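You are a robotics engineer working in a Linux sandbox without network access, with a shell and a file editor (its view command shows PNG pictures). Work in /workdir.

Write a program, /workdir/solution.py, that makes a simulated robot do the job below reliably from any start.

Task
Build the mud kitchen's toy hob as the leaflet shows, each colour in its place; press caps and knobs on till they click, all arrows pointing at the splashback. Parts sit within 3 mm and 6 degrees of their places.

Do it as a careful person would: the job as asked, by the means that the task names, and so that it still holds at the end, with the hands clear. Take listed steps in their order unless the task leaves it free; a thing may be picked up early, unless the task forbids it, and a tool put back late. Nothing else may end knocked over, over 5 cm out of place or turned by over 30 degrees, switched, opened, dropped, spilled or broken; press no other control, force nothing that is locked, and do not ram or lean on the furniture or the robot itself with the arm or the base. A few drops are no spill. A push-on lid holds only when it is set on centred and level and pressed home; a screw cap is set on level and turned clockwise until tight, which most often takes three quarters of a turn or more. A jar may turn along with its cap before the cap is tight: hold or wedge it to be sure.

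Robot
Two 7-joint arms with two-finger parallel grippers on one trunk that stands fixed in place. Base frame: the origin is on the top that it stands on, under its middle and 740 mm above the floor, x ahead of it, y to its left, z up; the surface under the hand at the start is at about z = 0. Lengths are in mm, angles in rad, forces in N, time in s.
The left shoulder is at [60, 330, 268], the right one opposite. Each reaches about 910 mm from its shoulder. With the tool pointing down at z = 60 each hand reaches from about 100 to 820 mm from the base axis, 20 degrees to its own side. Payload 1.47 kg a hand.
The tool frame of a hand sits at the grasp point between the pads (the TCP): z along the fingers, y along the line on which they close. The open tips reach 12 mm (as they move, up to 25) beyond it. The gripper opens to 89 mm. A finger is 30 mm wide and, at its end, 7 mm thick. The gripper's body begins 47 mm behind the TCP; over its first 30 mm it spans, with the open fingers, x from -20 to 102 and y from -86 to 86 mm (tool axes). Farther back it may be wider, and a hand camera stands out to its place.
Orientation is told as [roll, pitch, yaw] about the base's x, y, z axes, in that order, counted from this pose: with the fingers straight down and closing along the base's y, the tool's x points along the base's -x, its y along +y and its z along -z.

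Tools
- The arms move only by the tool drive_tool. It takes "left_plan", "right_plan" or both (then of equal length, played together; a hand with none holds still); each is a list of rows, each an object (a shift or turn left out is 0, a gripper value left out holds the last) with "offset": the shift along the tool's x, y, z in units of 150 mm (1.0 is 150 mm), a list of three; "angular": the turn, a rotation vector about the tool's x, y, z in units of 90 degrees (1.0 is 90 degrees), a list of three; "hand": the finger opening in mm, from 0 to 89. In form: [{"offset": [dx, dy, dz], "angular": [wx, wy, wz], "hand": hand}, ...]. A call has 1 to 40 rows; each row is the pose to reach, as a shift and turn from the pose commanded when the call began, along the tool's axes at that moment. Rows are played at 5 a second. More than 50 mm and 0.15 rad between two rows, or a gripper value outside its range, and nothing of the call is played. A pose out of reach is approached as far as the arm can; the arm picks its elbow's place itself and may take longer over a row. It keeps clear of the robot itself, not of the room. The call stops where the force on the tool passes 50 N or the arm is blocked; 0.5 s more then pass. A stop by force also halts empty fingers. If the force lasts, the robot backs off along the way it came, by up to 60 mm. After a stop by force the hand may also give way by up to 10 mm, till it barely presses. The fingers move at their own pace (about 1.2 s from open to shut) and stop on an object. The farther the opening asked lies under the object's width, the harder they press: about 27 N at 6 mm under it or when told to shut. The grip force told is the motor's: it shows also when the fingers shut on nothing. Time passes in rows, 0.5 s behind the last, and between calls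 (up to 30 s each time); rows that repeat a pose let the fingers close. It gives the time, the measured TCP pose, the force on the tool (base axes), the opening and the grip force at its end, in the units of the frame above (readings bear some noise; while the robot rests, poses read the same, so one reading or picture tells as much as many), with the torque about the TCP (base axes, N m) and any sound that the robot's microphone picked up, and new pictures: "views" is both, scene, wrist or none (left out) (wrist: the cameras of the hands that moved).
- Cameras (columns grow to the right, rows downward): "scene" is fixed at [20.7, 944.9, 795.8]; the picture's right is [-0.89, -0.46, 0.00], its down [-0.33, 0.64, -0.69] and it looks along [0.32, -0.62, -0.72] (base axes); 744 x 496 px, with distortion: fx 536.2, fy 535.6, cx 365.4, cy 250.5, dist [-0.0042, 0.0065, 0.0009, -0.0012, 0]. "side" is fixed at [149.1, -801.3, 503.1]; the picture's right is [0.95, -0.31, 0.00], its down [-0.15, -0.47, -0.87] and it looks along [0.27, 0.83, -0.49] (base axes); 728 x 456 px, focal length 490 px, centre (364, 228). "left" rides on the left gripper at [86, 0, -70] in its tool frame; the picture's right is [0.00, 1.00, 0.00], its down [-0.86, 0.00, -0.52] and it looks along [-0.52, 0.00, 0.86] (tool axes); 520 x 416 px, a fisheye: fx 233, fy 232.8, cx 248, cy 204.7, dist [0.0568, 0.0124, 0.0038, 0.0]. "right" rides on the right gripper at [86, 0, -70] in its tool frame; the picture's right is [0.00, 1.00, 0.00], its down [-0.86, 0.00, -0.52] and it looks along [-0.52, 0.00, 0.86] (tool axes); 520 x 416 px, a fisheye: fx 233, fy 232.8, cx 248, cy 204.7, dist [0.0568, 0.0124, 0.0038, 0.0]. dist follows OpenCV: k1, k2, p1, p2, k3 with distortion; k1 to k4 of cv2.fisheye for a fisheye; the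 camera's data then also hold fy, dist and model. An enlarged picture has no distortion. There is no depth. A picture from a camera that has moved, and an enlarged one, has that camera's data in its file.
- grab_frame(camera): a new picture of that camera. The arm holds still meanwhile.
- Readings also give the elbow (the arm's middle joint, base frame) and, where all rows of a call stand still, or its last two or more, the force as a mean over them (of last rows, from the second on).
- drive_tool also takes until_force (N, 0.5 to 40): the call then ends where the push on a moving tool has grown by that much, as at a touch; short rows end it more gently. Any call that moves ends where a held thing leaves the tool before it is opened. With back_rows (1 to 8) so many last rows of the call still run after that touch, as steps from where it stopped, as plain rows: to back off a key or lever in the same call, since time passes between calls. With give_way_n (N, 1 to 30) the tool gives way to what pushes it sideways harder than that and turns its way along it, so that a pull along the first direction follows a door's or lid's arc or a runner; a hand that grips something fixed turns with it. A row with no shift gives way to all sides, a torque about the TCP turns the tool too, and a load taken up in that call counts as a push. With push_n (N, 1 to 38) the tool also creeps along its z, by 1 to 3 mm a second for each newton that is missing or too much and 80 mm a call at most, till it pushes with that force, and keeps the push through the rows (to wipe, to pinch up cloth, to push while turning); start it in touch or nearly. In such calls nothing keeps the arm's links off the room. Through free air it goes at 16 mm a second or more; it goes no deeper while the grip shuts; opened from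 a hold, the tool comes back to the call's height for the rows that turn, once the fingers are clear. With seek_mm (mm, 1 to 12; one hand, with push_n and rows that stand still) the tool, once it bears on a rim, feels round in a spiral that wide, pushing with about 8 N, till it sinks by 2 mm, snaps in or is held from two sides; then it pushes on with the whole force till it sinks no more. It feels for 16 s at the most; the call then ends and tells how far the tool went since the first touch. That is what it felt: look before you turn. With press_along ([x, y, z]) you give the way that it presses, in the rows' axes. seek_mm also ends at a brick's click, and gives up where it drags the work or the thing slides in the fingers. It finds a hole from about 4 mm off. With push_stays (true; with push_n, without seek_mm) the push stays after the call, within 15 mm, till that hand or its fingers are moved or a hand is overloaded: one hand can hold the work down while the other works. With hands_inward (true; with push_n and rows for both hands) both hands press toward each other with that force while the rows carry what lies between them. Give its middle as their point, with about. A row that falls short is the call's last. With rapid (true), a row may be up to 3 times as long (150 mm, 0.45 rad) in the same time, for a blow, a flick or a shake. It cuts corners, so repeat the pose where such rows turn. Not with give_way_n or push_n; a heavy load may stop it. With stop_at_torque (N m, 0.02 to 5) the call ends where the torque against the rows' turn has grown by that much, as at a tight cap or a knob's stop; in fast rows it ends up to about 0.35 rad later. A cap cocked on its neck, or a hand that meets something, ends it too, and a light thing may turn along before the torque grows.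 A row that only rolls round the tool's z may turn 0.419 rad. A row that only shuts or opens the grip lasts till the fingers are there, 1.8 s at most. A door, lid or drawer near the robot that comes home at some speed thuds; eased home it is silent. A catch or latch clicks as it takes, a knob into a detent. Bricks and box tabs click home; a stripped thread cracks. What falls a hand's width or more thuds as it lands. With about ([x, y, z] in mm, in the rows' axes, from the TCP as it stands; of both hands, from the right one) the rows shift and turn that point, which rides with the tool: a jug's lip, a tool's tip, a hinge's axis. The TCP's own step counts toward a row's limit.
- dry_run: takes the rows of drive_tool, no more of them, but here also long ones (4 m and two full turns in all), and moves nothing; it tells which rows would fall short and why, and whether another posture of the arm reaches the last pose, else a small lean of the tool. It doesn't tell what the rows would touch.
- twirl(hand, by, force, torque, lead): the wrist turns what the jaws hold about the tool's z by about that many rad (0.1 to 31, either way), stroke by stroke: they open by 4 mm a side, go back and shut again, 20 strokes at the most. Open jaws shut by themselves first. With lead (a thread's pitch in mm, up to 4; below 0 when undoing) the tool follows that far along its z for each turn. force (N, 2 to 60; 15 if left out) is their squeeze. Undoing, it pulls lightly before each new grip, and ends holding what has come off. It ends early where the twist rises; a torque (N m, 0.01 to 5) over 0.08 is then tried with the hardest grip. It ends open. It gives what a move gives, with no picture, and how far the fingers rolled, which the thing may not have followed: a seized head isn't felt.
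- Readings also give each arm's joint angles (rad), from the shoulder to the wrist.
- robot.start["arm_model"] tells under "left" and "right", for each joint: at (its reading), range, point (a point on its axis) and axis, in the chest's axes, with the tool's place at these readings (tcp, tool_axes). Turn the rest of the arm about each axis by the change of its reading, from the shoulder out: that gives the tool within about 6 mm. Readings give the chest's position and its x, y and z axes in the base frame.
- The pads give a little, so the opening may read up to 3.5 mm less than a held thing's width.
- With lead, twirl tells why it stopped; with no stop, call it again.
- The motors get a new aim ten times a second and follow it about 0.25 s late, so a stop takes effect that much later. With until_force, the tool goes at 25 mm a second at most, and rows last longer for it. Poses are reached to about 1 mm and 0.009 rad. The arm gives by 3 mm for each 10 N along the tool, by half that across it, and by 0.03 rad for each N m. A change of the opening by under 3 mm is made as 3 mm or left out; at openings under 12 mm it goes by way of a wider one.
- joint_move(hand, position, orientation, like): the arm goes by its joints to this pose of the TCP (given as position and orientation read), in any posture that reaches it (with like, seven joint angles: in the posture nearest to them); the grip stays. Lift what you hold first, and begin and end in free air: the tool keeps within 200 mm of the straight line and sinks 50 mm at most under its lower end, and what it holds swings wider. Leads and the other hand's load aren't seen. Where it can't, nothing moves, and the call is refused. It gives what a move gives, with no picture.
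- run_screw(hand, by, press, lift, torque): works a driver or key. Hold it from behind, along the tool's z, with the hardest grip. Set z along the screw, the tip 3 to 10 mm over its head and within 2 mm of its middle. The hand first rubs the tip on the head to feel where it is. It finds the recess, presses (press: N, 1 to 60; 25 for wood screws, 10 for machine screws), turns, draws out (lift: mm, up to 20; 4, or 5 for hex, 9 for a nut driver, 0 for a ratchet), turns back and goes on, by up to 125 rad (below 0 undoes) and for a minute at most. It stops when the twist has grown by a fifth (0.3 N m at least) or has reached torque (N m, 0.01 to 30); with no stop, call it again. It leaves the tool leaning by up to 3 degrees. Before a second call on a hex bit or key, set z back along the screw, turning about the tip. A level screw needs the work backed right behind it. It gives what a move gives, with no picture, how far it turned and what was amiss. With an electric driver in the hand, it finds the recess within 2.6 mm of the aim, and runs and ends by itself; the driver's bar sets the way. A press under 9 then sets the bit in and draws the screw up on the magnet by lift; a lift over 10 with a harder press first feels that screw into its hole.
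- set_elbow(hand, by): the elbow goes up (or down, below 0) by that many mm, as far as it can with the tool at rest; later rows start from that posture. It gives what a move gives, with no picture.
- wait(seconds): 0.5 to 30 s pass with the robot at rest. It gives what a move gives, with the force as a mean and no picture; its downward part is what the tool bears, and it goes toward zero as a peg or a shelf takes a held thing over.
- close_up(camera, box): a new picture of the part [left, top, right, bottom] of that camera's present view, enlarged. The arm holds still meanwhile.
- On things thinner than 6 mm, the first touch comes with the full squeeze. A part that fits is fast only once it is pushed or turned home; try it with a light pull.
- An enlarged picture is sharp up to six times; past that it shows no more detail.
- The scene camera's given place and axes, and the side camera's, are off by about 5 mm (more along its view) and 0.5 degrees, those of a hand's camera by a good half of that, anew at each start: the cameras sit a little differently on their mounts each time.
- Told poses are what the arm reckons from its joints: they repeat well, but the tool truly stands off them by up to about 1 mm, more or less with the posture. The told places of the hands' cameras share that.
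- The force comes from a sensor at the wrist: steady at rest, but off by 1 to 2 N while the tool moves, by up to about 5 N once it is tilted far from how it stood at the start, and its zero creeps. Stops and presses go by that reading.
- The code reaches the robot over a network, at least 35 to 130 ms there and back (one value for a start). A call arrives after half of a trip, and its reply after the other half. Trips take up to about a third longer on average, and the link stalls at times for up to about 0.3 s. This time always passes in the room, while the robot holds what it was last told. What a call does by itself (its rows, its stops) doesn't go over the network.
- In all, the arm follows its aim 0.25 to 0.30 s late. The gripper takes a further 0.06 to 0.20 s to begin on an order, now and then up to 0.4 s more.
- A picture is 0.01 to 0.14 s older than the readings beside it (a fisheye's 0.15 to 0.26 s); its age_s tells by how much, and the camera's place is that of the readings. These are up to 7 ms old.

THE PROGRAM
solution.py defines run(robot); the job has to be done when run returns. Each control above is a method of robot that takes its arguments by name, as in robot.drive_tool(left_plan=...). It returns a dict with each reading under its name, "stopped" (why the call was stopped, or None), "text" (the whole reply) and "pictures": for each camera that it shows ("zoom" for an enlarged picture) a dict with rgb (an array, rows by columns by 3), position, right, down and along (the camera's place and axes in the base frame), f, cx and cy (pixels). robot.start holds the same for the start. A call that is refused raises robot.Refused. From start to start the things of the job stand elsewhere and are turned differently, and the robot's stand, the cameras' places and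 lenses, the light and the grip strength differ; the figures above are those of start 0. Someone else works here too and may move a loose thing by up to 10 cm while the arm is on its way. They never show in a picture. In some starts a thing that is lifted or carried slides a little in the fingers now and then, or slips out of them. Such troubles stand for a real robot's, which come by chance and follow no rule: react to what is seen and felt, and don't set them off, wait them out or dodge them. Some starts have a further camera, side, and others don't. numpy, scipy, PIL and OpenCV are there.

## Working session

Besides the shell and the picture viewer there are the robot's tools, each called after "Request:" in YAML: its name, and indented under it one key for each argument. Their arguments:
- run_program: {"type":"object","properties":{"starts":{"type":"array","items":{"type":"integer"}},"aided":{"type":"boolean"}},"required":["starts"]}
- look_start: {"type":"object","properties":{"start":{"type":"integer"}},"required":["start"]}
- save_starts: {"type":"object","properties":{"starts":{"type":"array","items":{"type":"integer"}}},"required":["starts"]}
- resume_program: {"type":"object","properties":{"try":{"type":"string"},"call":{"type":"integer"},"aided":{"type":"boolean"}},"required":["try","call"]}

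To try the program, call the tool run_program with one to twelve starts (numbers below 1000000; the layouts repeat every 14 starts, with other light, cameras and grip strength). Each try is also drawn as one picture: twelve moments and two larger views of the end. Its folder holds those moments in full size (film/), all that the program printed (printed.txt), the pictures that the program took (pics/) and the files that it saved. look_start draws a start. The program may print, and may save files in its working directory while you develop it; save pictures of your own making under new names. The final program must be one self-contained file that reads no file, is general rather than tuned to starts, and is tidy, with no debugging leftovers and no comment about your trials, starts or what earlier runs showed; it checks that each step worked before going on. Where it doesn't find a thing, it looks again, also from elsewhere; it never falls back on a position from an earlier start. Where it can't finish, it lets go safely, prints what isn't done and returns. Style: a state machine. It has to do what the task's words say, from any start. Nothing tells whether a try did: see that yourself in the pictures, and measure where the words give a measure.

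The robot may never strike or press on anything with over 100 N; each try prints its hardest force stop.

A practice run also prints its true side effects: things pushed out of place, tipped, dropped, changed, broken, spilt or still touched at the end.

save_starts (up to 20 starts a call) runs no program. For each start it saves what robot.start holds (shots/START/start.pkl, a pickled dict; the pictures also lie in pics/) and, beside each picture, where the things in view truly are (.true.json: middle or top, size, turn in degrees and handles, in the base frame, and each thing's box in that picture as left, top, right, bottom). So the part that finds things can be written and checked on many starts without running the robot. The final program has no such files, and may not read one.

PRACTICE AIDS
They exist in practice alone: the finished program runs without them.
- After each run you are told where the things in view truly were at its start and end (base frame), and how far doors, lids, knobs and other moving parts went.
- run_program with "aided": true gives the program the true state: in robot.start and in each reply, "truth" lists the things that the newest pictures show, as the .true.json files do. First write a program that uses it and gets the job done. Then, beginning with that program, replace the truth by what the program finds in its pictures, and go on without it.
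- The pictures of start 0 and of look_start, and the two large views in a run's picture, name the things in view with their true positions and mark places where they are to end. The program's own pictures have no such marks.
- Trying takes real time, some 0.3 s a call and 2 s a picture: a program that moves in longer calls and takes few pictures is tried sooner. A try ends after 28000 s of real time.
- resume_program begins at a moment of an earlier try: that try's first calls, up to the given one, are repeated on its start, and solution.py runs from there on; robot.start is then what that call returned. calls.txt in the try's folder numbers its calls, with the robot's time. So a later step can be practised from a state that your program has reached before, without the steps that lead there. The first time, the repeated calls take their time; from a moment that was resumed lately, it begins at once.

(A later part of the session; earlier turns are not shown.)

View /tmp/a.png

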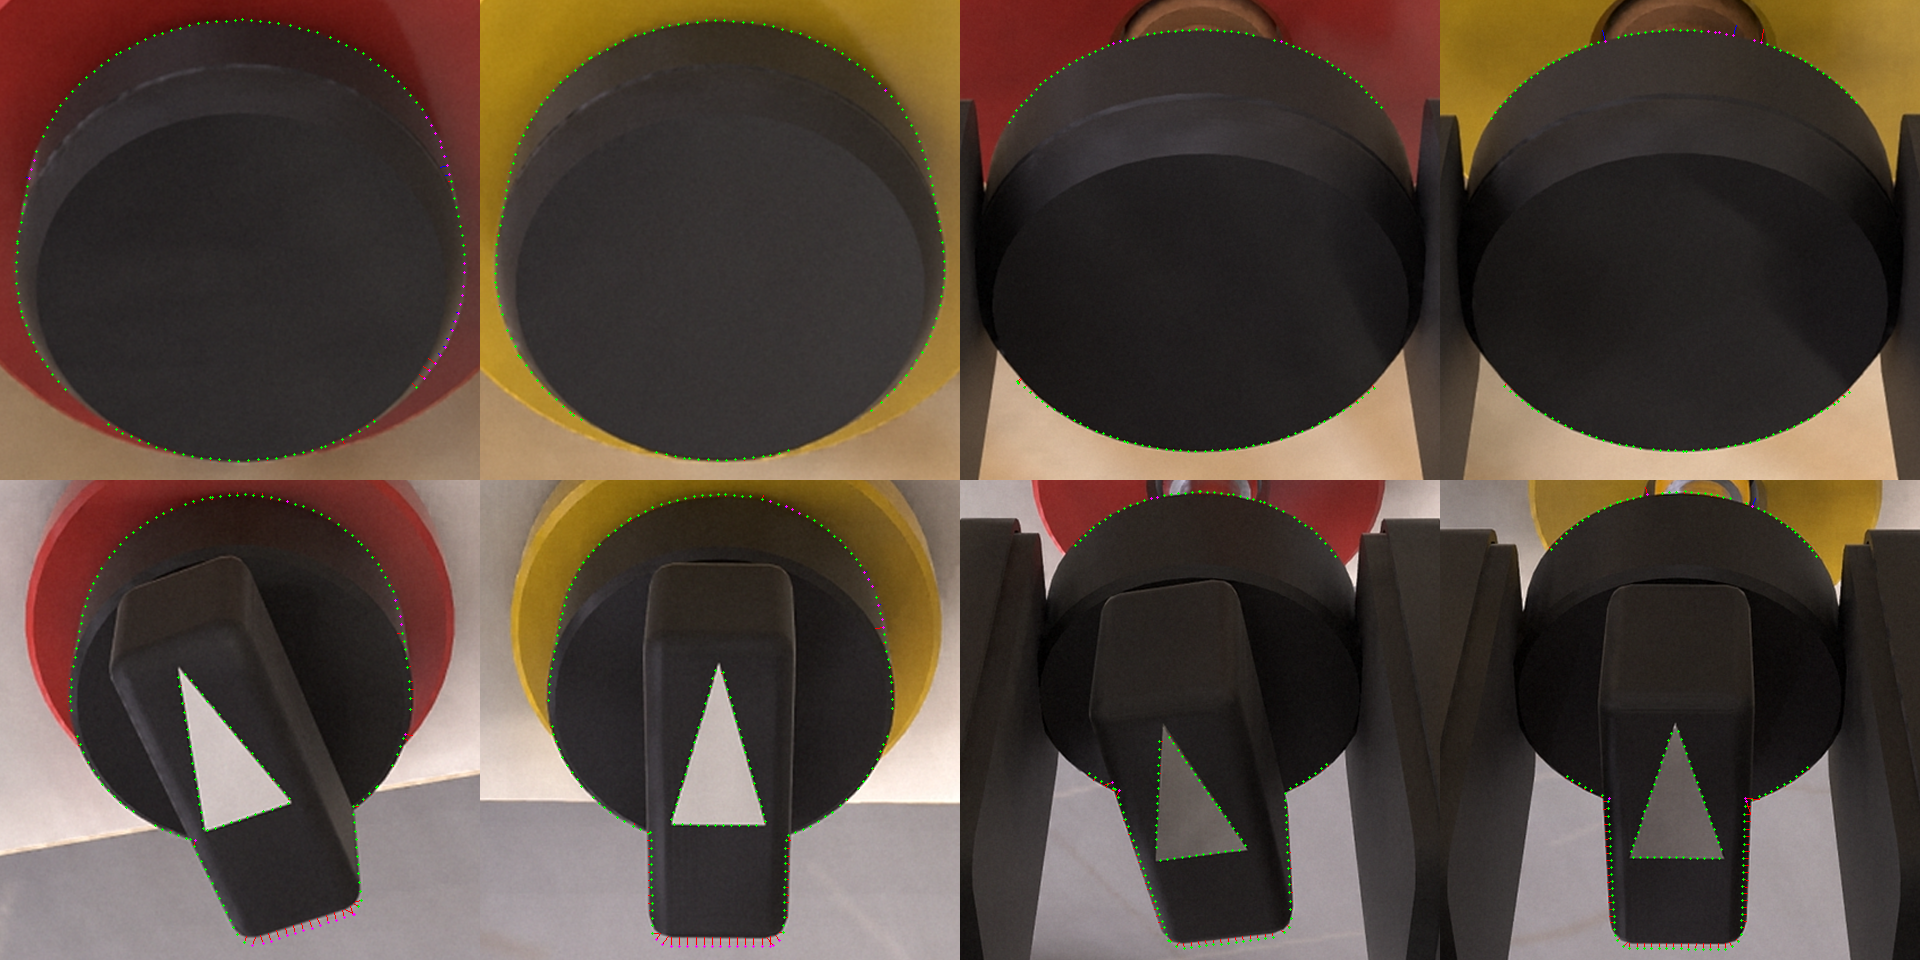

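```bash
cd /workdir && ls && wc -l dev/*.py && cat dev/build.py dev/hooks.py dev/geo.py
```

```text
dev
lg.sh
mont.py
pics
runs
shots
solution.py
start0
  158 dev/arm.py
   95 dev/arm0.py
    9 dev/build.py
   11 dev/data.py
   14 dev/dbg.py
   38 dev/e1.py
   21 dev/e2.py
   20 dev/e3.py
   32 dev/f0.py
   17 dev/f1.py
   26 dev/f2.py
  139 dev/find.py
  147 dev/geo.py
   44 dev/hooks.py
  194 dev/job.py
   20 dev/kin0.py
    0 dev/kit.py
   72 dev/metro.py
   27 dev/metro2.py
   26 dev/metro3.py
  192 dev/model.py
   27 dev/p1.py
   92 dev/plan.py
   14 dev/rep.py
  221 dev/track.py
   15 dev/util.py
   38 dev/x0.py
 1709 total
import sys
final='final' in sys.argv
mods=[a for a in sys.argv[1:] if a!='final'] or ['geo','track','model','find','arm','plan','job']
out=[]
for m in mods:
    t=open(f'/workdir/dev/{m}.py').read()
    out.append('\n'.join(l for l in t.split('\n') if not l.endswith('# dev') and not (final and l.endswith('# dbg'))).strip('\n'))
if not final: out.append(open('/workdir/dev/hooks.py').read())
open('/workdir/solution.py','w').write('\n\n\n'.join(out)+'\n')
import sys, pickle, time
np.set_printoptions(precision=2, suppress=True, linewidth=200, legacy="1.25")
LOG = open('log.txt', 'w', buffering=1)
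def log(*a):
    print(*[round(float(x), 2) if isinstance(x, (float, np.floating)) else x for x in a], file=LOG)
def pp(p): return '(%.1f %.1f %.1f|%.1f %.1f %.1f)' % (*p[:3, 3], *np.degrees(Rotation.from_matrix(p[:3, :3]).as_euler('xyz')))
class Spy:
    def __init__(self, robot): self.robot, self.start, self.n, self.t0 = robot, robot.start, 0, time.time()
    def __getattr__(self, name):
        f = getattr(self.robot, name)
        if name == 'Refused': return f
        def call(**k):
            r = f(**k); self.n += 1
            if name in ('grab_frame', 'close_up'): return r
            side = k.get('hand') or ('left' if 'left_plan' in k else 'right')
            if name == 'dry_run': log('   #%d dry' % self.n, r['text'][:150]); return r
            extra = {a: b for a, b in r.items() if not a.startswith(('left', 'right', 'chest')) and a not in ('text', 'pictures', 'time', 'stopped', 'truth')}
            opts = {a: b for a, b in k.items() if a in ('until_force', 'push_n', 'seek_mm', 'give_way_n')}
            log('   #%d t%.0f/%.0f %s %s n%d' % (self.n, r['time'], time.time() - self.t0, name[:5], side[0], len(k.get(side + '_plan', ()))), opts or '', r[side + '_position'], 'F', r[side + '_contact_force'], 'g', r[side + '_finger_gap'], r[side + '_finger_force'],
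                'J', np.array(r[side + '_joint angles'])[[2, 4, 6]], (r['stopped'] or '')[:75], extra or '')
            for l in r['text'].split('\n'):
                if 'short' in l or 'sound' in l or 'seek' in l: log('      ', l[:300])
            return r
        return call
_run = run
def run(robot):
    _run(Spy(robot))

FITS = []
_fit = fit
def fit(body, views, others, sigmas, reaches, axes=None):
    before = body.pose
    rating = _fit(body, views, others, sigmas, reaches, axes)
    if sys._getframe(1).f_code.co_name != 'candidates':
        name = lambda b: getattr(getattr(b, 'kind', None), 'name', None)
        FITS.append(dict(who=sys._getframe(1).f_code.co_name, kind=name(body), before=before, pose=body.pose, rating=rating, sigmas=sigmas, axes=axes, reaches=reaches,
                         views=[(v.number, v.pose, v.hand[0].pose, v.gap) for v in views], others=[(name(b), b.pose) for b in others if name(b)]))
        pickle.dump(FITS, open('fits.pkl', 'wb'))
    return rating
_view_of = Arm.view_of
def view_of(self, picture):
    v = _view_of(self, picture); self.robot.pics = v.number = getattr(self.robot, '__dict__').get('pics', 0) + 1; v.gap = self.read('finger_gap')
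    return v
Arm.view_of = view_of
from dataclasses import dataclass
from functools import cached_property

import cv2
import numpy as np
from scipy import ndimage
from scipy.spatial import ConvexHull, cKDTree
from scipy.spatial.transform import Rotation

SIGNS = (-1, 1)


# ---------------------------------------------------------------- poses

def frame(position=(0, 0, 0), rotvec=(0, 0, 0)):
    pose = np.eye(4)
    pose[:3, :3] = Rotation.from_rotvec(np.array(rotvec, float)).as_matrix()
    pose[:3, 3] = position
    return pose


def flat(x, y, z=0.0, yaw=0.0):
    return frame((x, y, z), (0, 0, yaw))


def inverse(pose):
    return np.linalg.inv(pose)


def carry(pose, points):
    return np.asarray(points, float) @ pose[:3, :3].T + pose[:3, 3]


def yaw_of(pose):
    return np.arctan2(pose[1, 0], pose[0, 0])


def rotvec_of(pose):
    return Rotation.from_matrix(pose[:3, :3]).as_rotvec()


def raised(pose, by):
    return flat(0, 0, by) @ pose


def wrap(angle, period=2 * np.pi):
    return (angle + period / 2) % period - period / 2


def unit(vectors):
    return vectors / np.maximum(np.linalg.norm(vectors, axis=-1, keepdims=True), 1e-9)


# ---------------------------------------------------------------- shapes

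class Solid:
    """A convex piece of one paint. A sunk one (a hole) shows through the face above it."""

    def __init__(self, paint, points, sunk=0.0):
        self.paint, self.points, self.sunk = paint, np.array(points, float), sunk
        hull = ConvexHull(self.points)
        self.planes = np.unique(hull.equations.round(5), axis=0)
        self.middle = self.points.mean(0)
        self.radius = np.linalg.norm(self.points - self.middle, axis=1).max()
        face, corner = np.nonzero(hull.neighbors > np.arange(len(hull.neighbors))[:, None])
        self.triangles = self.points[hull.simplices[hull.equations[:, 2] > -0.9]]
        self.edges = hull.simplices[face[:, None], (corner[:, None] + [1, 2]) % 3]
        self.beside = hull.equations[face], hull.equations[hull.neighbors[face, corner]]

    @cached_property
    def skin(self):
        """Points spread over all faces but the bottom."""
        spacing = np.clip(self.radius / 20, 3, 10)
        steps = int(2 * self.radius / spacing) + 2
        shares = np.array([(a, b, steps - a - b) for a in range(steps + 1)
                           for b in range(steps + 1 - a)]) / steps
        points = np.concatenate([self.points, (shares @ self.triangles).reshape(-1, 3)])
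        return points[np.unique((points / spacing).round(), axis=0, return_index=True)[1]]

    def distance(self, points):
        """How far the nearest of the points lies outside, at least."""
        return (points @ self.planes[:, :3].T + self.planes[:, 3]).max(1).min(initial=np.inf)

    def hit(self, eye, rays):
        """How far each ray runs till it meets the solid."""
        depth = np.full(len(rays), np.inf)
        to_middle = self.middle - eye
        near = np.nonzero(to_middle @ to_middle - (rays @ to_middle) ** 2 < self.radius ** 2)[0]
        if len(near):
            slope = rays[near] @ self.planes[:, :3].T
            slope[np.abs(slope) < 1e-9] = 1e-9
            run = -(self.planes[:, :3] @ eye + self.planes[:, 3]) / slope
            enter = np.where(slope < 0, run, -np.inf).max(1)
            leave = np.where(slope > 0, run, np.inf).min(1)
            depth[near] = np.where((enter < leave) & (enter > 0), enter - self.sunk, np.inf)
        return depth

    def outline(self, eye, spacing):
        """Points on the contour as seen from eye, its run, its outward direction, the face inside."""
        first, second = (planes[:, :3] @ eye + planes[:, 3] > 0 for planes in self.beside)
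        ends = self.points[self.edges[first != second]]
        if not len(ends):
            return [np.zeros((0, 3))] * 4
        faces = np.where(first[:, None], *self.beside)[first != second, :3]
        along = ends[:, 1] - ends[:, 0]
        seen = np.linalg.norm(unit(ends[:, 1] - eye) - unit(ends[:, 0] - eye), axis=1)
        bounds = np.concatenate([[0], np.cumsum(seen)])
        marks = np.arange(min(spacing, bounds[-1]) / 2, bounds[-1], spacing)
        edge = np.searchsorted(bounds, marks, side="right") - 1
        points = ends[edge, 0] + along[edge] * ((marks - bounds[edge]) / seen[edge])[:, None]
        outward = unit(np.cross(along[edge], points - eye))
        outward *= np.sign(np.sum(outward * (points - self.middle), 1))[:, None]
        return points, unit(along[edge]), outward, faces[edge]


def block(paint, xs, ys, zs, sunk=0.0):
    return Solid(paint, [(x, y, z) for x in xs for y in ys for z in zs], sunk)


def turned(paint, profile, x=0.0, y=0.0, sunk=0.0, sides=32):
    """A solid of revolution from (radius, height) pairs."""
    angles = np.arange(sides) * 2 * np.pi / sides
    return Solid(paint, [(x + r * np.cos(a), y + r * np.sin(a), z)
                         for r, z in profile for a in angles], sunk)


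class Body:
    """Solids that move as one."""

    def __init__(self, solids, pose):
        self.solids, self.pose = solids, pose

    @property
    def place(self):
        return self.pose[:3, 3]

    @cached_property
    def extent(self):
        return max(np.linalg.norm(solid.points[:, :2], axis=1).max() for solid in self.solids)

    @property
    def corners(self):
        return carry(self.pose, np.concatenate([solid.points for solid in self.solids]))

    @property
    def skin(self):
        return carry(self.pose, np.concatenate([solid.skin for solid in self.solids if not solid.sunk]))
```

```bash
cd /workdir && cat dev/track.py dev/model.py
```

```text
from geo import *  # dev
# ---------------------------------------------------------------- pictures

PAINTS = {
    "table": (108, 105, 108), "wood": (200, 168, 130), "copper": (160, 95, 58),
    "steel": (140, 135, 138), "hole": (70, 50, 35), "black": (42, 40, 42),
    "white": (200, 194, 194), "teal": (35, 110, 110), "oak": (140, 95, 60),
    "red": (165, 45, 40), "blue": (40, 70, 140), "yellow": (190, 145, 30),
    "green": (55, 120, 60), "robot": (0, 0, 0),
}
PAINT_INDEX = {name: index for index, name in enumerate(PAINTS)}
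PAINT_COLOURS = np.array(list(PAINTS.values()), float)
SHADE = 0.6             # how much light an upright face gets
IMAGE_CIRCLE = 1.12     # in focal lengths, where a fisheye's picture ends


def first_hit(bodies, eye, points):
    """Index of the body (-1: none) and of the paint seen in the direction of each point."""
    rays = unit(points - eye)
    depth = np.full(len(rays), np.inf)
    owner = np.full(len(rays), -1)
    paint = np.full(len(rays), PAINT_INDEX["table"])
    for index, body in enumerate(bodies):
        local_eye, local_rays = carry(inverse(body.pose), eye), rays @ body.pose[:3, :3]
        for solid in body.solids:
            run = solid.hit(local_eye, local_rays)
            nearer = run < depth
            depth[nearer], owner[nearer] = run[nearer], index
            paint[nearer] = PAINT_INDEX[solid.paint]
    return owner, paint


def tone(colours, table):
    """Lightness and chroma (its angle is the hue), both against the colour of the table."""
    ratio = np.log((np.asarray(colours, np.float32) + 8) / (np.asarray(table, np.float32) + 8))
    return ratio.mean(-1), ratio @ np.exp(2j * np.pi / 3 * np.arange(3)).astype(np.complex64)


def likeness(paint, lightness, chroma):
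    """From 0 to 1, how much a tone looks like the paint."""
    if paint == "black":
        return np.clip((-lightness - 0.15) / 0.5, 0, 1) * (np.abs(chroma) < 0.5)
    if paint == "white":
        return np.clip((lightness - 0.15) / 0.3, 0, 1) * (np.abs(chroma) < 0.25)
    ratio = chroma / tone(PAINTS[paint], PAINTS["table"])[1]
    return np.exp(-(np.log(np.abs(ratio) + 1e-6) / 1.0) ** 4 - (np.angle(ratio) / 0.4) ** 4)


class View:
    """A picture of a hand camera, whose frame is right, down, along."""

    def __init__(self, picture, mount=np.eye(4), hand=()):
        self.rgb = np.asarray(picture["rgb"], np.float32)
        self.told = frame(picture["position"])
        axes = np.column_stack([picture[name] for name in ("right", "down", "along")])
        self.told[:3, :3] = Rotation.from_matrix(axes).as_matrix()
        self.pose = self.told @ mount
        self.hand = list(hand)
        self.focal = np.array([picture["f"], picture.get("fy", picture["f"])])
        self.centre = np.array([picture["cx"], picture["cy"]]) - 0.5
        self.size = np.array(self.rgb.shape[1::-1])
        self.fisheye = picture.get("model") == "fisheye"
        self.dist = picture.get("dist")

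    @property
    def eye(self):
        return self.pose[:3, 3]

    def spread(self, angle):
        """How far from the picture's centre, in focal lengths, a ray at this angle shows."""
        if self.fisheye:
            return angle * np.polyval([*self.dist[::-1], 1.0], angle ** 2)
        return np.tan(angle)

    def project(self, points, pose=None):
        local = carry(inverse(self.pose if pose is None else pose), points)
        across = np.maximum(np.hypot(local[..., 0], local[..., 1]), 1e-9)
        spread = self.spread(np.minimum(np.arctan2(across, local[..., 2]), 1.5))
        return local[..., :2] * (spread / across)[..., None] * self.focal + self.centre

    def rays(self, pixels):
        plane = (pixels - self.centre) / self.focal
        angles = np.linspace(0, 1.5, 300)
        angle = np.interp(np.linalg.norm(plane, axis=-1), self.spread(angles), angles)[..., None]
        return np.concatenate([unit(plane) * np.sin(angle), np.cos(angle)], -1) @ self.pose[:3, :3].T

    def holds(self, pixels, margin=1.0):
        inside = np.all((pixels >= margin) & (pixels <= self.size - 1 - margin), axis=-1)
        if self.fisheye:
            inside &= np.linalg.norm((pixels - self.centre) / self.focal, axis=-1) < IMAGE_CIRCLE
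        return inside

    @cached_property
    def backdrop(self):
        """A quarter-size mask of what the hand doesn't hide, and the table's colour in it."""
        pixels = np.stack(np.meshgrid(*(np.arange(1.5, size, 4) for size in self.size)), -1)
        rays = self.rays(pixels)
        hidden = first_hit(self.hand, self.eye, self.eye + rays.reshape(-1, 3))[0] >= 0
        free = self.holds(pixels) & ~ndimage.binary_dilation(hidden.reshape(rays.shape[:2]), iterations=2)
        colours = sample(self.rgb, pixels)[free & (rays[..., 2] < -0.6)]
        greys = colours[np.ptp(colours, axis=1) < 0.25 * colours.max(1)]
        return free.astype(np.float32), np.median(greys, 0) if len(greys) else PAINTS["table"]


def sample(image, pixels, border=cv2.BORDER_REPLICATE):
    pixels = np.asarray(pixels, np.float32)
    return cv2.remap(image, pixels[..., 0], pixels[..., 1], cv2.INTER_LINEAR, borderMode=border)


# ---------------------------------------------------------------- fitting shapes to pictures

class Edges:
    """The contour points of a body that a view shows, each paired with an edge in the picture."""

    def __init__(self, view, body, others, reach):
        self.view = view
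        eye = carry(inverse(body.pose), view.eye)
        spacing = (3.0 if view.fisheye else 6.0) / view.focal[0]
        pieces = [solid.outline(eye, spacing) for solid in body.solids]
        local, along, outward, faces = (np.concatenate(column) for column in zip(*pieces))
        paint = np.repeat([PAINT_INDEX[solid.paint] for solid in body.solids],
                          [len(piece[0]) for piece in pieces])
        points = carry(body.pose, local)
        along, outward = along @ body.pose[:3, :3].T, outward @ body.pose[:3, :3].T
        pixel_size = np.linalg.norm(points - view.eye, axis=1)[:, None] / view.focal[0]
        nudge = outward * np.maximum(1.5 * pixel_size, 0.6)
        keep = np.nonzero(view.holds(view.project(points), 4))[0]
        probes = np.concatenate([(points + times * nudge)[keep] for times in (-1, 1, 2.5)])
        owner, shown = first_hit([body, *others, *view.hand], view.eye, probes)
        inside, outside, farther = shown.reshape(3, -1)
        light = np.interp(faces[keep] @ body.pose[2, :3], (0, 0.7), (SHADE, 1))
        change = PAINT_COLOURS[outside] - PAINT_COLOURS[inside] * light[:, None]
        clear = ((owner[:len(keep)] == 0) & (inside == paint[keep]) & (outside != inside)
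                 & (outside == farther) & (outside != PAINT_INDEX["robot"])
                 & (np.linalg.norm(change, axis=1) > 25))
        keep = keep[clear]
        self.local, self.pixel_size = local[keep], pixel_size[keep, 0]
        points = points[keep]
        self.pixels = view.project(points)
        tangent = unit(view.project(points + 0.1 * along[keep]) - self.pixels)
        self.normal = tangent[:, ::-1] * [1, -1]
        away = view.project(points + 0.1 * outward[keep]) - self.pixels
        self.normal *= np.sign(np.sum(self.normal * away, 1))[:, None]
        self.offset, self.strength = np.zeros(len(keep)), np.zeros(len(keep))
        if len(keep):
            self.search(tangent, change[clear], reach)
        self.noise = np.hypot(0.15, 0.5 * self.pixel_size)
        self.weights = (self.strength > 0.08) / self.noise ** 2

    def search(self, tangent, change, reach):
        """Looks across the contour for the step in colour that its two paints should make."""
        half = 20
        step = np.maximum(reach / self.pixel_size, 2.0) / half
        across = np.arange(-half, half + 1) * step[:, None]
        width = np.maximum(step, 0.8)[:, None]
        gauge = change - 0.75 * change.mean(1, keepdims=True)
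        gauge /= np.sum(gauge * change, 1, keepdims=True)
        response = np.zeros(across.shape)
        for sideways in (-1.2, 0.0, 1.2):
            for sign in SIGNS:
                pixels = ((self.pixels + sideways * tangent)[:, None]
                          + (across + sign * width)[..., None] * self.normal[:, None])
                response += sign * np.einsum("nsc,nc->ns", sample(self.view.rgb, pixels), gauge) / 3
        response = ndimage.gaussian_filter1d(response, 1.0, axis=1)
        nearness = np.exp(-0.5 * (np.arange(-half, half + 1) / half) ** 2)
        peaks = (response[:, 1:-1] >= response[:, :-2]) & (response[:, 1:-1] > response[:, 2:])
        best = np.argmax(np.where(peaks, (response * nearness)[:, 1:-1], -1), axis=1) + 1
        rows = np.arange(len(best))
        before, at, after = (response[rows, best + k] for k in (-1, 0, 1))
        between = np.clip(0.5 * (after - before) / np.maximum(2 * at - before - after, 1e-6), -1, 1)
        self.offset = (best - half + between) * step
        self.strength = np.where(peaks[rows, best - 1], at, 0.0)

    def misses(self, pose, camera=None):
        """In mm, how far the picture's edges lie outside the contour of the body at pose."""
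        moved = self.view.project(carry(pose, self.local), camera) - self.pixels
        return (self.offset - np.sum(moved * self.normal, 1)) * self.pixel_size

    def agree(self, pose):
        return (self.weights > 0) & (np.abs(self.misses(pose)) < 0.3 + 1.5 * self.noise)


def robust_solve(residuals, start, sigmas, weights, tolerance):
    """Least squares that ignores residuals far beyond tolerance; sigmas hold the answer near 0."""
    free = np.nonzero(sigmas)[0]
    base = residuals(start)
    slopes = np.column_stack([(residuals(start + step) - base) / 0.001
                              for step in np.diag(sigmas)[free] * 0.001])
    scaled = start[free] / sigmas[free]
    base = base - slopes @ scaled
    for scale in np.geomspace(4, 1, 8) * tolerance:
        trust = weights / (1 + ((base + slopes @ scaled) / scale) ** 2) ** 2
        normal = slopes.T @ (slopes * trust[:, None]) + np.eye(len(free))
        scaled = np.linalg.solve(normal, -slopes.T @ (trust * base))
    answer = np.zeros(len(sigmas))
    answer[free] = scaled * sigmas[free]
    return answer


def fit(body, views, others, sigmas, reaches, axes=None):
    """Moves a body onto its edges in the views and tells what share of its contour they bear out.

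    sigmas say how freely it may shift along and turn about the given axes (else its own).
    """
    axes = body.pose if axes is None else axes
    rest = inverse(axes) @ body.pose
    sigmas, change, found = np.array(sigmas, float), np.zeros(6), []

    def moved(by):
        return axes @ frame(by[:3], by[3:]) @ rest

    for reach in reaches:
        found = [Edges(view, body, others, reach) for view in views]
        if not any(len(edges.local) for edges in found):
            return 0.0
        change = robust_solve(lambda by: np.concatenate([edges.misses(moved(by)) for edges in found]),
                              change, sigmas, np.concatenate([edges.weights for edges in found]),
                              max(reach / 2, 0.6))
        body.pose = moved(change)
    agree = np.concatenate([edges.agree(body.pose) for edges in found])
    return agree.sum() / (len(agree) + 5)
from track import *  # dev
# ---------------------------------------------------------------- the kit and the robot

BOARD_TOP = 34.0
BURNERS = {"red": (-31, 78), "blue": (61, 78), "yellow": (61, -78), "green": (-31, -78)}
SPINDLES = {"red": (-113, 108), "blue": (-113, 36), "yellow": (-113, -36), "green": (-113, -108)}
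RING_RADII = {"red": 29.0, "blue": 24.0, "yellow": 29.0, "green": 24.0}


def chamfered(paint, radius, bottom, top, chamfer, x=0.0, y=0.0):
    return turned(paint, [(radius, bottom), (radius, top - chamfer), (radius - chamfer, top)], x, y)


def hole(radius, z, x, y):
    return turned("hole", [(radius, z - 0.01), (radius, z)], x, y, sunk=3.0, sides=24)


def disc(paint, radius, height, chamfer):
    return [turned(paint, [(radius - 1, 0), (radius, 1), (radius, height - chamfer),
                           (radius - chamfer, height)])]


def board_solids():
    """Its x runs from the spindles to the slot."""
    solids = [block("wood", (-145, 145), (-160, 160), (0, BOARD_TOP)),
              block("hole", (122, 135.5), (-141, 141), (BOARD_TOP - 0.01, BOARD_TOP), sunk=3.0)]
    for x, y in BURNERS.values():
        solids += [chamfered("copper", 7.9, BOARD_TOP, 48, 1.2, x, y),
                   chamfered("copper", 5.0, 48, 57.3, 2.0, x, y)]
    for x, y in SPINDLES.values():
        solids += [chamfered("steel", 5.5, BOARD_TOP, 55, 1.0, x, y),
                   chamfered("steel", 3.5, 55, 66, 1.2, x, y)]
    return solids + [hole(5.3, 33.4, x, y) for x in (-73, 103) for y in (-128, -28, 28, 128)]


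def support_solids():
    """Its x runs along the middle bar."""
    solids = [block("black", (-50, 50), (-5, 5), (40, 48))]
    for a in SIGNS:
        solids += [block("black", (a * 45, a * 55), (-93, 93), (40, 48)),
                   block("black", (-50, 50), (a * 83, a * 93), (40, 48))]
        for b in SIGNS:
            solids += [block("black", (a * 14, a * 50), (b * 42, b * 50), (40, 48)),
                       turned("black", [(3.4, 0), (4.4, 1), (4.4, 40)], a * 50, b * 88, sides=16)]
    return solids


def knob_solids():
    """Its x is the way that the arrow points."""
    blade = [(a * (15 - inset), b * (5.5 - side), z) for a in SIGNS for b in SIGNS
             for inset, side, z in ((0, 1, 11), (1, 0, 11), (0, 1, 26.4), (1, 0, 26.4), (1, 1, 27.4))]
    arrow = [(x, y, z) for z in (27.5, 27.6) for x, y in ((13.1, 0), (-2, 3.85), (-2, -3.85))]
    return [chamfered("black", 15.05, 0, 12, 0.5), Solid("black", blade),
            Solid("white", arrow, sunk=1.0)]


def panel_solids():
    plate = [(a * (145 - dx), b * (24 - dy), z) for a in SIGNS for b in SIGNS
             for dx, dy, z in ((0, 0, 0.5), (0, 0, 11.5), (0.5, 0.5, 0), (0.5, 0.5, 12))]
    return [Solid("white", plate)] + [hole(6.2, 11.0, y, 0) for _, y in SPINDLES.values()]


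def splashback_solids():
    return [Solid("teal", [(a * (140 - dx), b * (6 - dy), z) for a in SIGNS for b in SIGNS
                           for dx, dy, z in ((0, 0.7, 0.7), (0.7, 0, 0.7), (0, 0.7, 69.3),
                                             (0.7, 0, 69.3), (0.7, 0.7, 0), (0.7, 0.7, 70))])]


def holder_solids():
    return [block("oak", (-60, 60), (a * 6.5, a * 22), (0, 18)) for a in SIGNS]


def leaflet_solids():
    """It leans back along its x."""
    return [Solid("white", [(x, b * 210, z) for b in SIGNS
                            for x, z in ((-75, 7), (-72, 5), (73, 264), (76, 262))])]


FINGER_TIPS = ((0, 12, 20, 32, 41, 48, 58, 70, 89),
               (24.6, 25.1, 25.0, 24.6, 23.9, 23.2, 21.6, 18.9, 12.4))
CAMERA_IN_TOOL = np.array([[0, -0.8557, -0.5175, 86], [1, 0, 0, 0],
                           [0, -0.5175, 0.8557, -70], [0, 0, 0, 1]])


def tip_length(gap):
    return float(np.interp(gap, *FINGER_TIPS))


def gripper_solids(gap, margin=0.0):
    """Fingers, links and palm in the tool's frame."""
    tip, half, m = tip_length(gap), gap / 2, margin
    solids = [block("robot", (-22, 31), (-52, 52), (-150, -45))]
    for s in SIGNS:
        link = ((half - 4, tip - 43), (half + 16, tip - 40),
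                (half + 52 - gap / 9, tip - 66 - gap / 5), (half - 12, -70))
        solids += [block("robot", (-15 - m, 15 + m), (s * (half - m), s * (half + 7 + m)), (tip - 43, tip + m)),
                   block("robot", (-10 - m, 10 + m), (s * half, s * (half + 13 + m)), (tip - 45, tip - 11)),
                   Solid("robot", [(x, s * y, z) for x in (-14 - m, 14 + m) for y, z in link])]
    return solids


def wrist_solids():
    """The camera, its bracket, the box opposite and the wrist, in the tool's frame."""
    return [block("robot", (70, 104), (-18, 18), (-105, -67)),
            block("robot", (30, 90), (-12, 12), (-135, -100)),
            block("robot", (-52, -22), (-18, 18), (-115, -72)),
            turned("robot", [(48, -290), (48, -150)], sides=8)]


def trunk_solids(shoulders):
    """The arms' columns and the mast between them, in the base frame."""
    solids = [turned("robot", [(55, 0), (55, 75)], -8, 0, sides=12),
              block("robot", (-115, 55), (-45, 45), (75, 105)),
              block("robot", (-115, 15), (-22, 22), (105, 400))]
    for x, y, z in shoulders:
        solids += [turned("robot", [(65, 0), (65, 10)], x, y, sides=16),
                   turned("robot", [(48, 10), (48, 155)], x, y, sides=16),
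                   turned("robot", [(75, 155), (75, z + 50)], x, y, sides=12)]
    return solids


@dataclass(eq=False)
class Kind:
    """A sort of thing. Its own heights count from its foot; the fingers close along its y."""
    name: str
    solids: list
    level: float                    # height at which its outline is looked for
    count: int = 1
    doubts: tuple = (0.0,)          # turns that this outline leaves open
    rest: float = 0.0               # how high its foot is while it waits on the table
    width: float = 0.0              # between the pads
    faces: tuple = (0.0, 0.0)       # the heights between which the pads may take it
    grips: tuple = (0.0,)           # turns at which they may
    spins: tuple = (0.0,)           # turns that leave it the same
    entry: float = 0.0              # how high its foot is as it meets its peg or hole
    seat: float = 0.0               # and when it is home
    clicks: bool = False


class Thing(Body):
    def __init__(self, kind, pose):
        super().__init__(kind.solids, pose)
        self.kind = kind


ANY_WAY = tuple(np.radians(np.arange(0, 360, 10)))
EITHER_WAY = (0.0, np.pi)
BESIDE_BLADE = tuple(turn for turn in ANY_WAY if abs(wrap(turn, np.pi)) < 0.9)

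BOARD = Kind("board", board_solids(), 30, doubts=ANY_WAY[::9])
LEAFLET = Kind("leaflet", leaflet_solids(), 20, doubts=EITHER_WAY)
RINGS = {colour: Kind(colour + " ring", disc(colour, radius, 13, 1), 10, width=2 * radius,
                      faces=(2.5, 13), spins=ANY_WAY, entry=57.3, seat=34)
         for colour, radius in RING_RADII.items()}
CAP = Kind("cap", disc("black", 19, 14, 2), 10, count=4, width=38, faces=(3, 12),
           spins=ANY_WAY, entry=57.3, seat=47, clicks=True)
SUPPORT = Kind("pan support", support_solids(), 44, count=2, width=10, faces=(33, 48),
               spins=EITHER_WAY, entry=34, seat=20)
SPLASHBACK = Kind("splashback", splashback_solids(), 44, rest=6, width=12, faces=(40, 70),
                  spins=EITHER_WAY, entry=34, seat=14)
PANEL = Kind("knob panel", panel_solids(), 10, width=48, faces=(2.5, 12),
             spins=EITHER_WAY, entry=66, seat=34)
COLLARS = {colour: Kind(colour + " collar", disc(colour, 20.5, 8, 1), 10, width=41,
                        faces=(2, 8), spins=ANY_WAY, entry=66, seat=46)
           for colour in SPINDLES}
KNOB = Kind("knob", knob_solids(), 10, count=4, width=30, faces=(3, 12),
            grips=BESIDE_BLADE, entry=66, seat=54, clicks=True)
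PARTS = [*RINGS.values(), CAP, SUPPORT, SPLASHBACK, PANEL, *COLLARS.values(), KNOB]


@dataclass(eq=False)
class Step:
    """One part to go on, and its place on the board."""
    kind: Kind
    x: float
    y: float
    yaw: float = 0.0

    @property
    def pose(self):
        return flat(self.x, self.y, self.kind.seat, self.yaw)


LEAFLET_STEPS = [
    *(Step(RINGS[colour], *place) for colour, place in BURNERS.items()),
    *(Step(CAP, *place) for place in BURNERS.values()),
    *(Step(SUPPORT, 15, y, np.pi / 2) for y in (78, -78)),
    Step(SPLASHBACK, 128.7, 0, np.pi / 2),
    Step(PANEL, -113, 0, np.pi / 2),
    *(Step(COLLARS[colour], *place) for colour, place in SPINDLES.items()),
    *(Step(KNOB, *place) for place in SPINDLES.values()),
]
```

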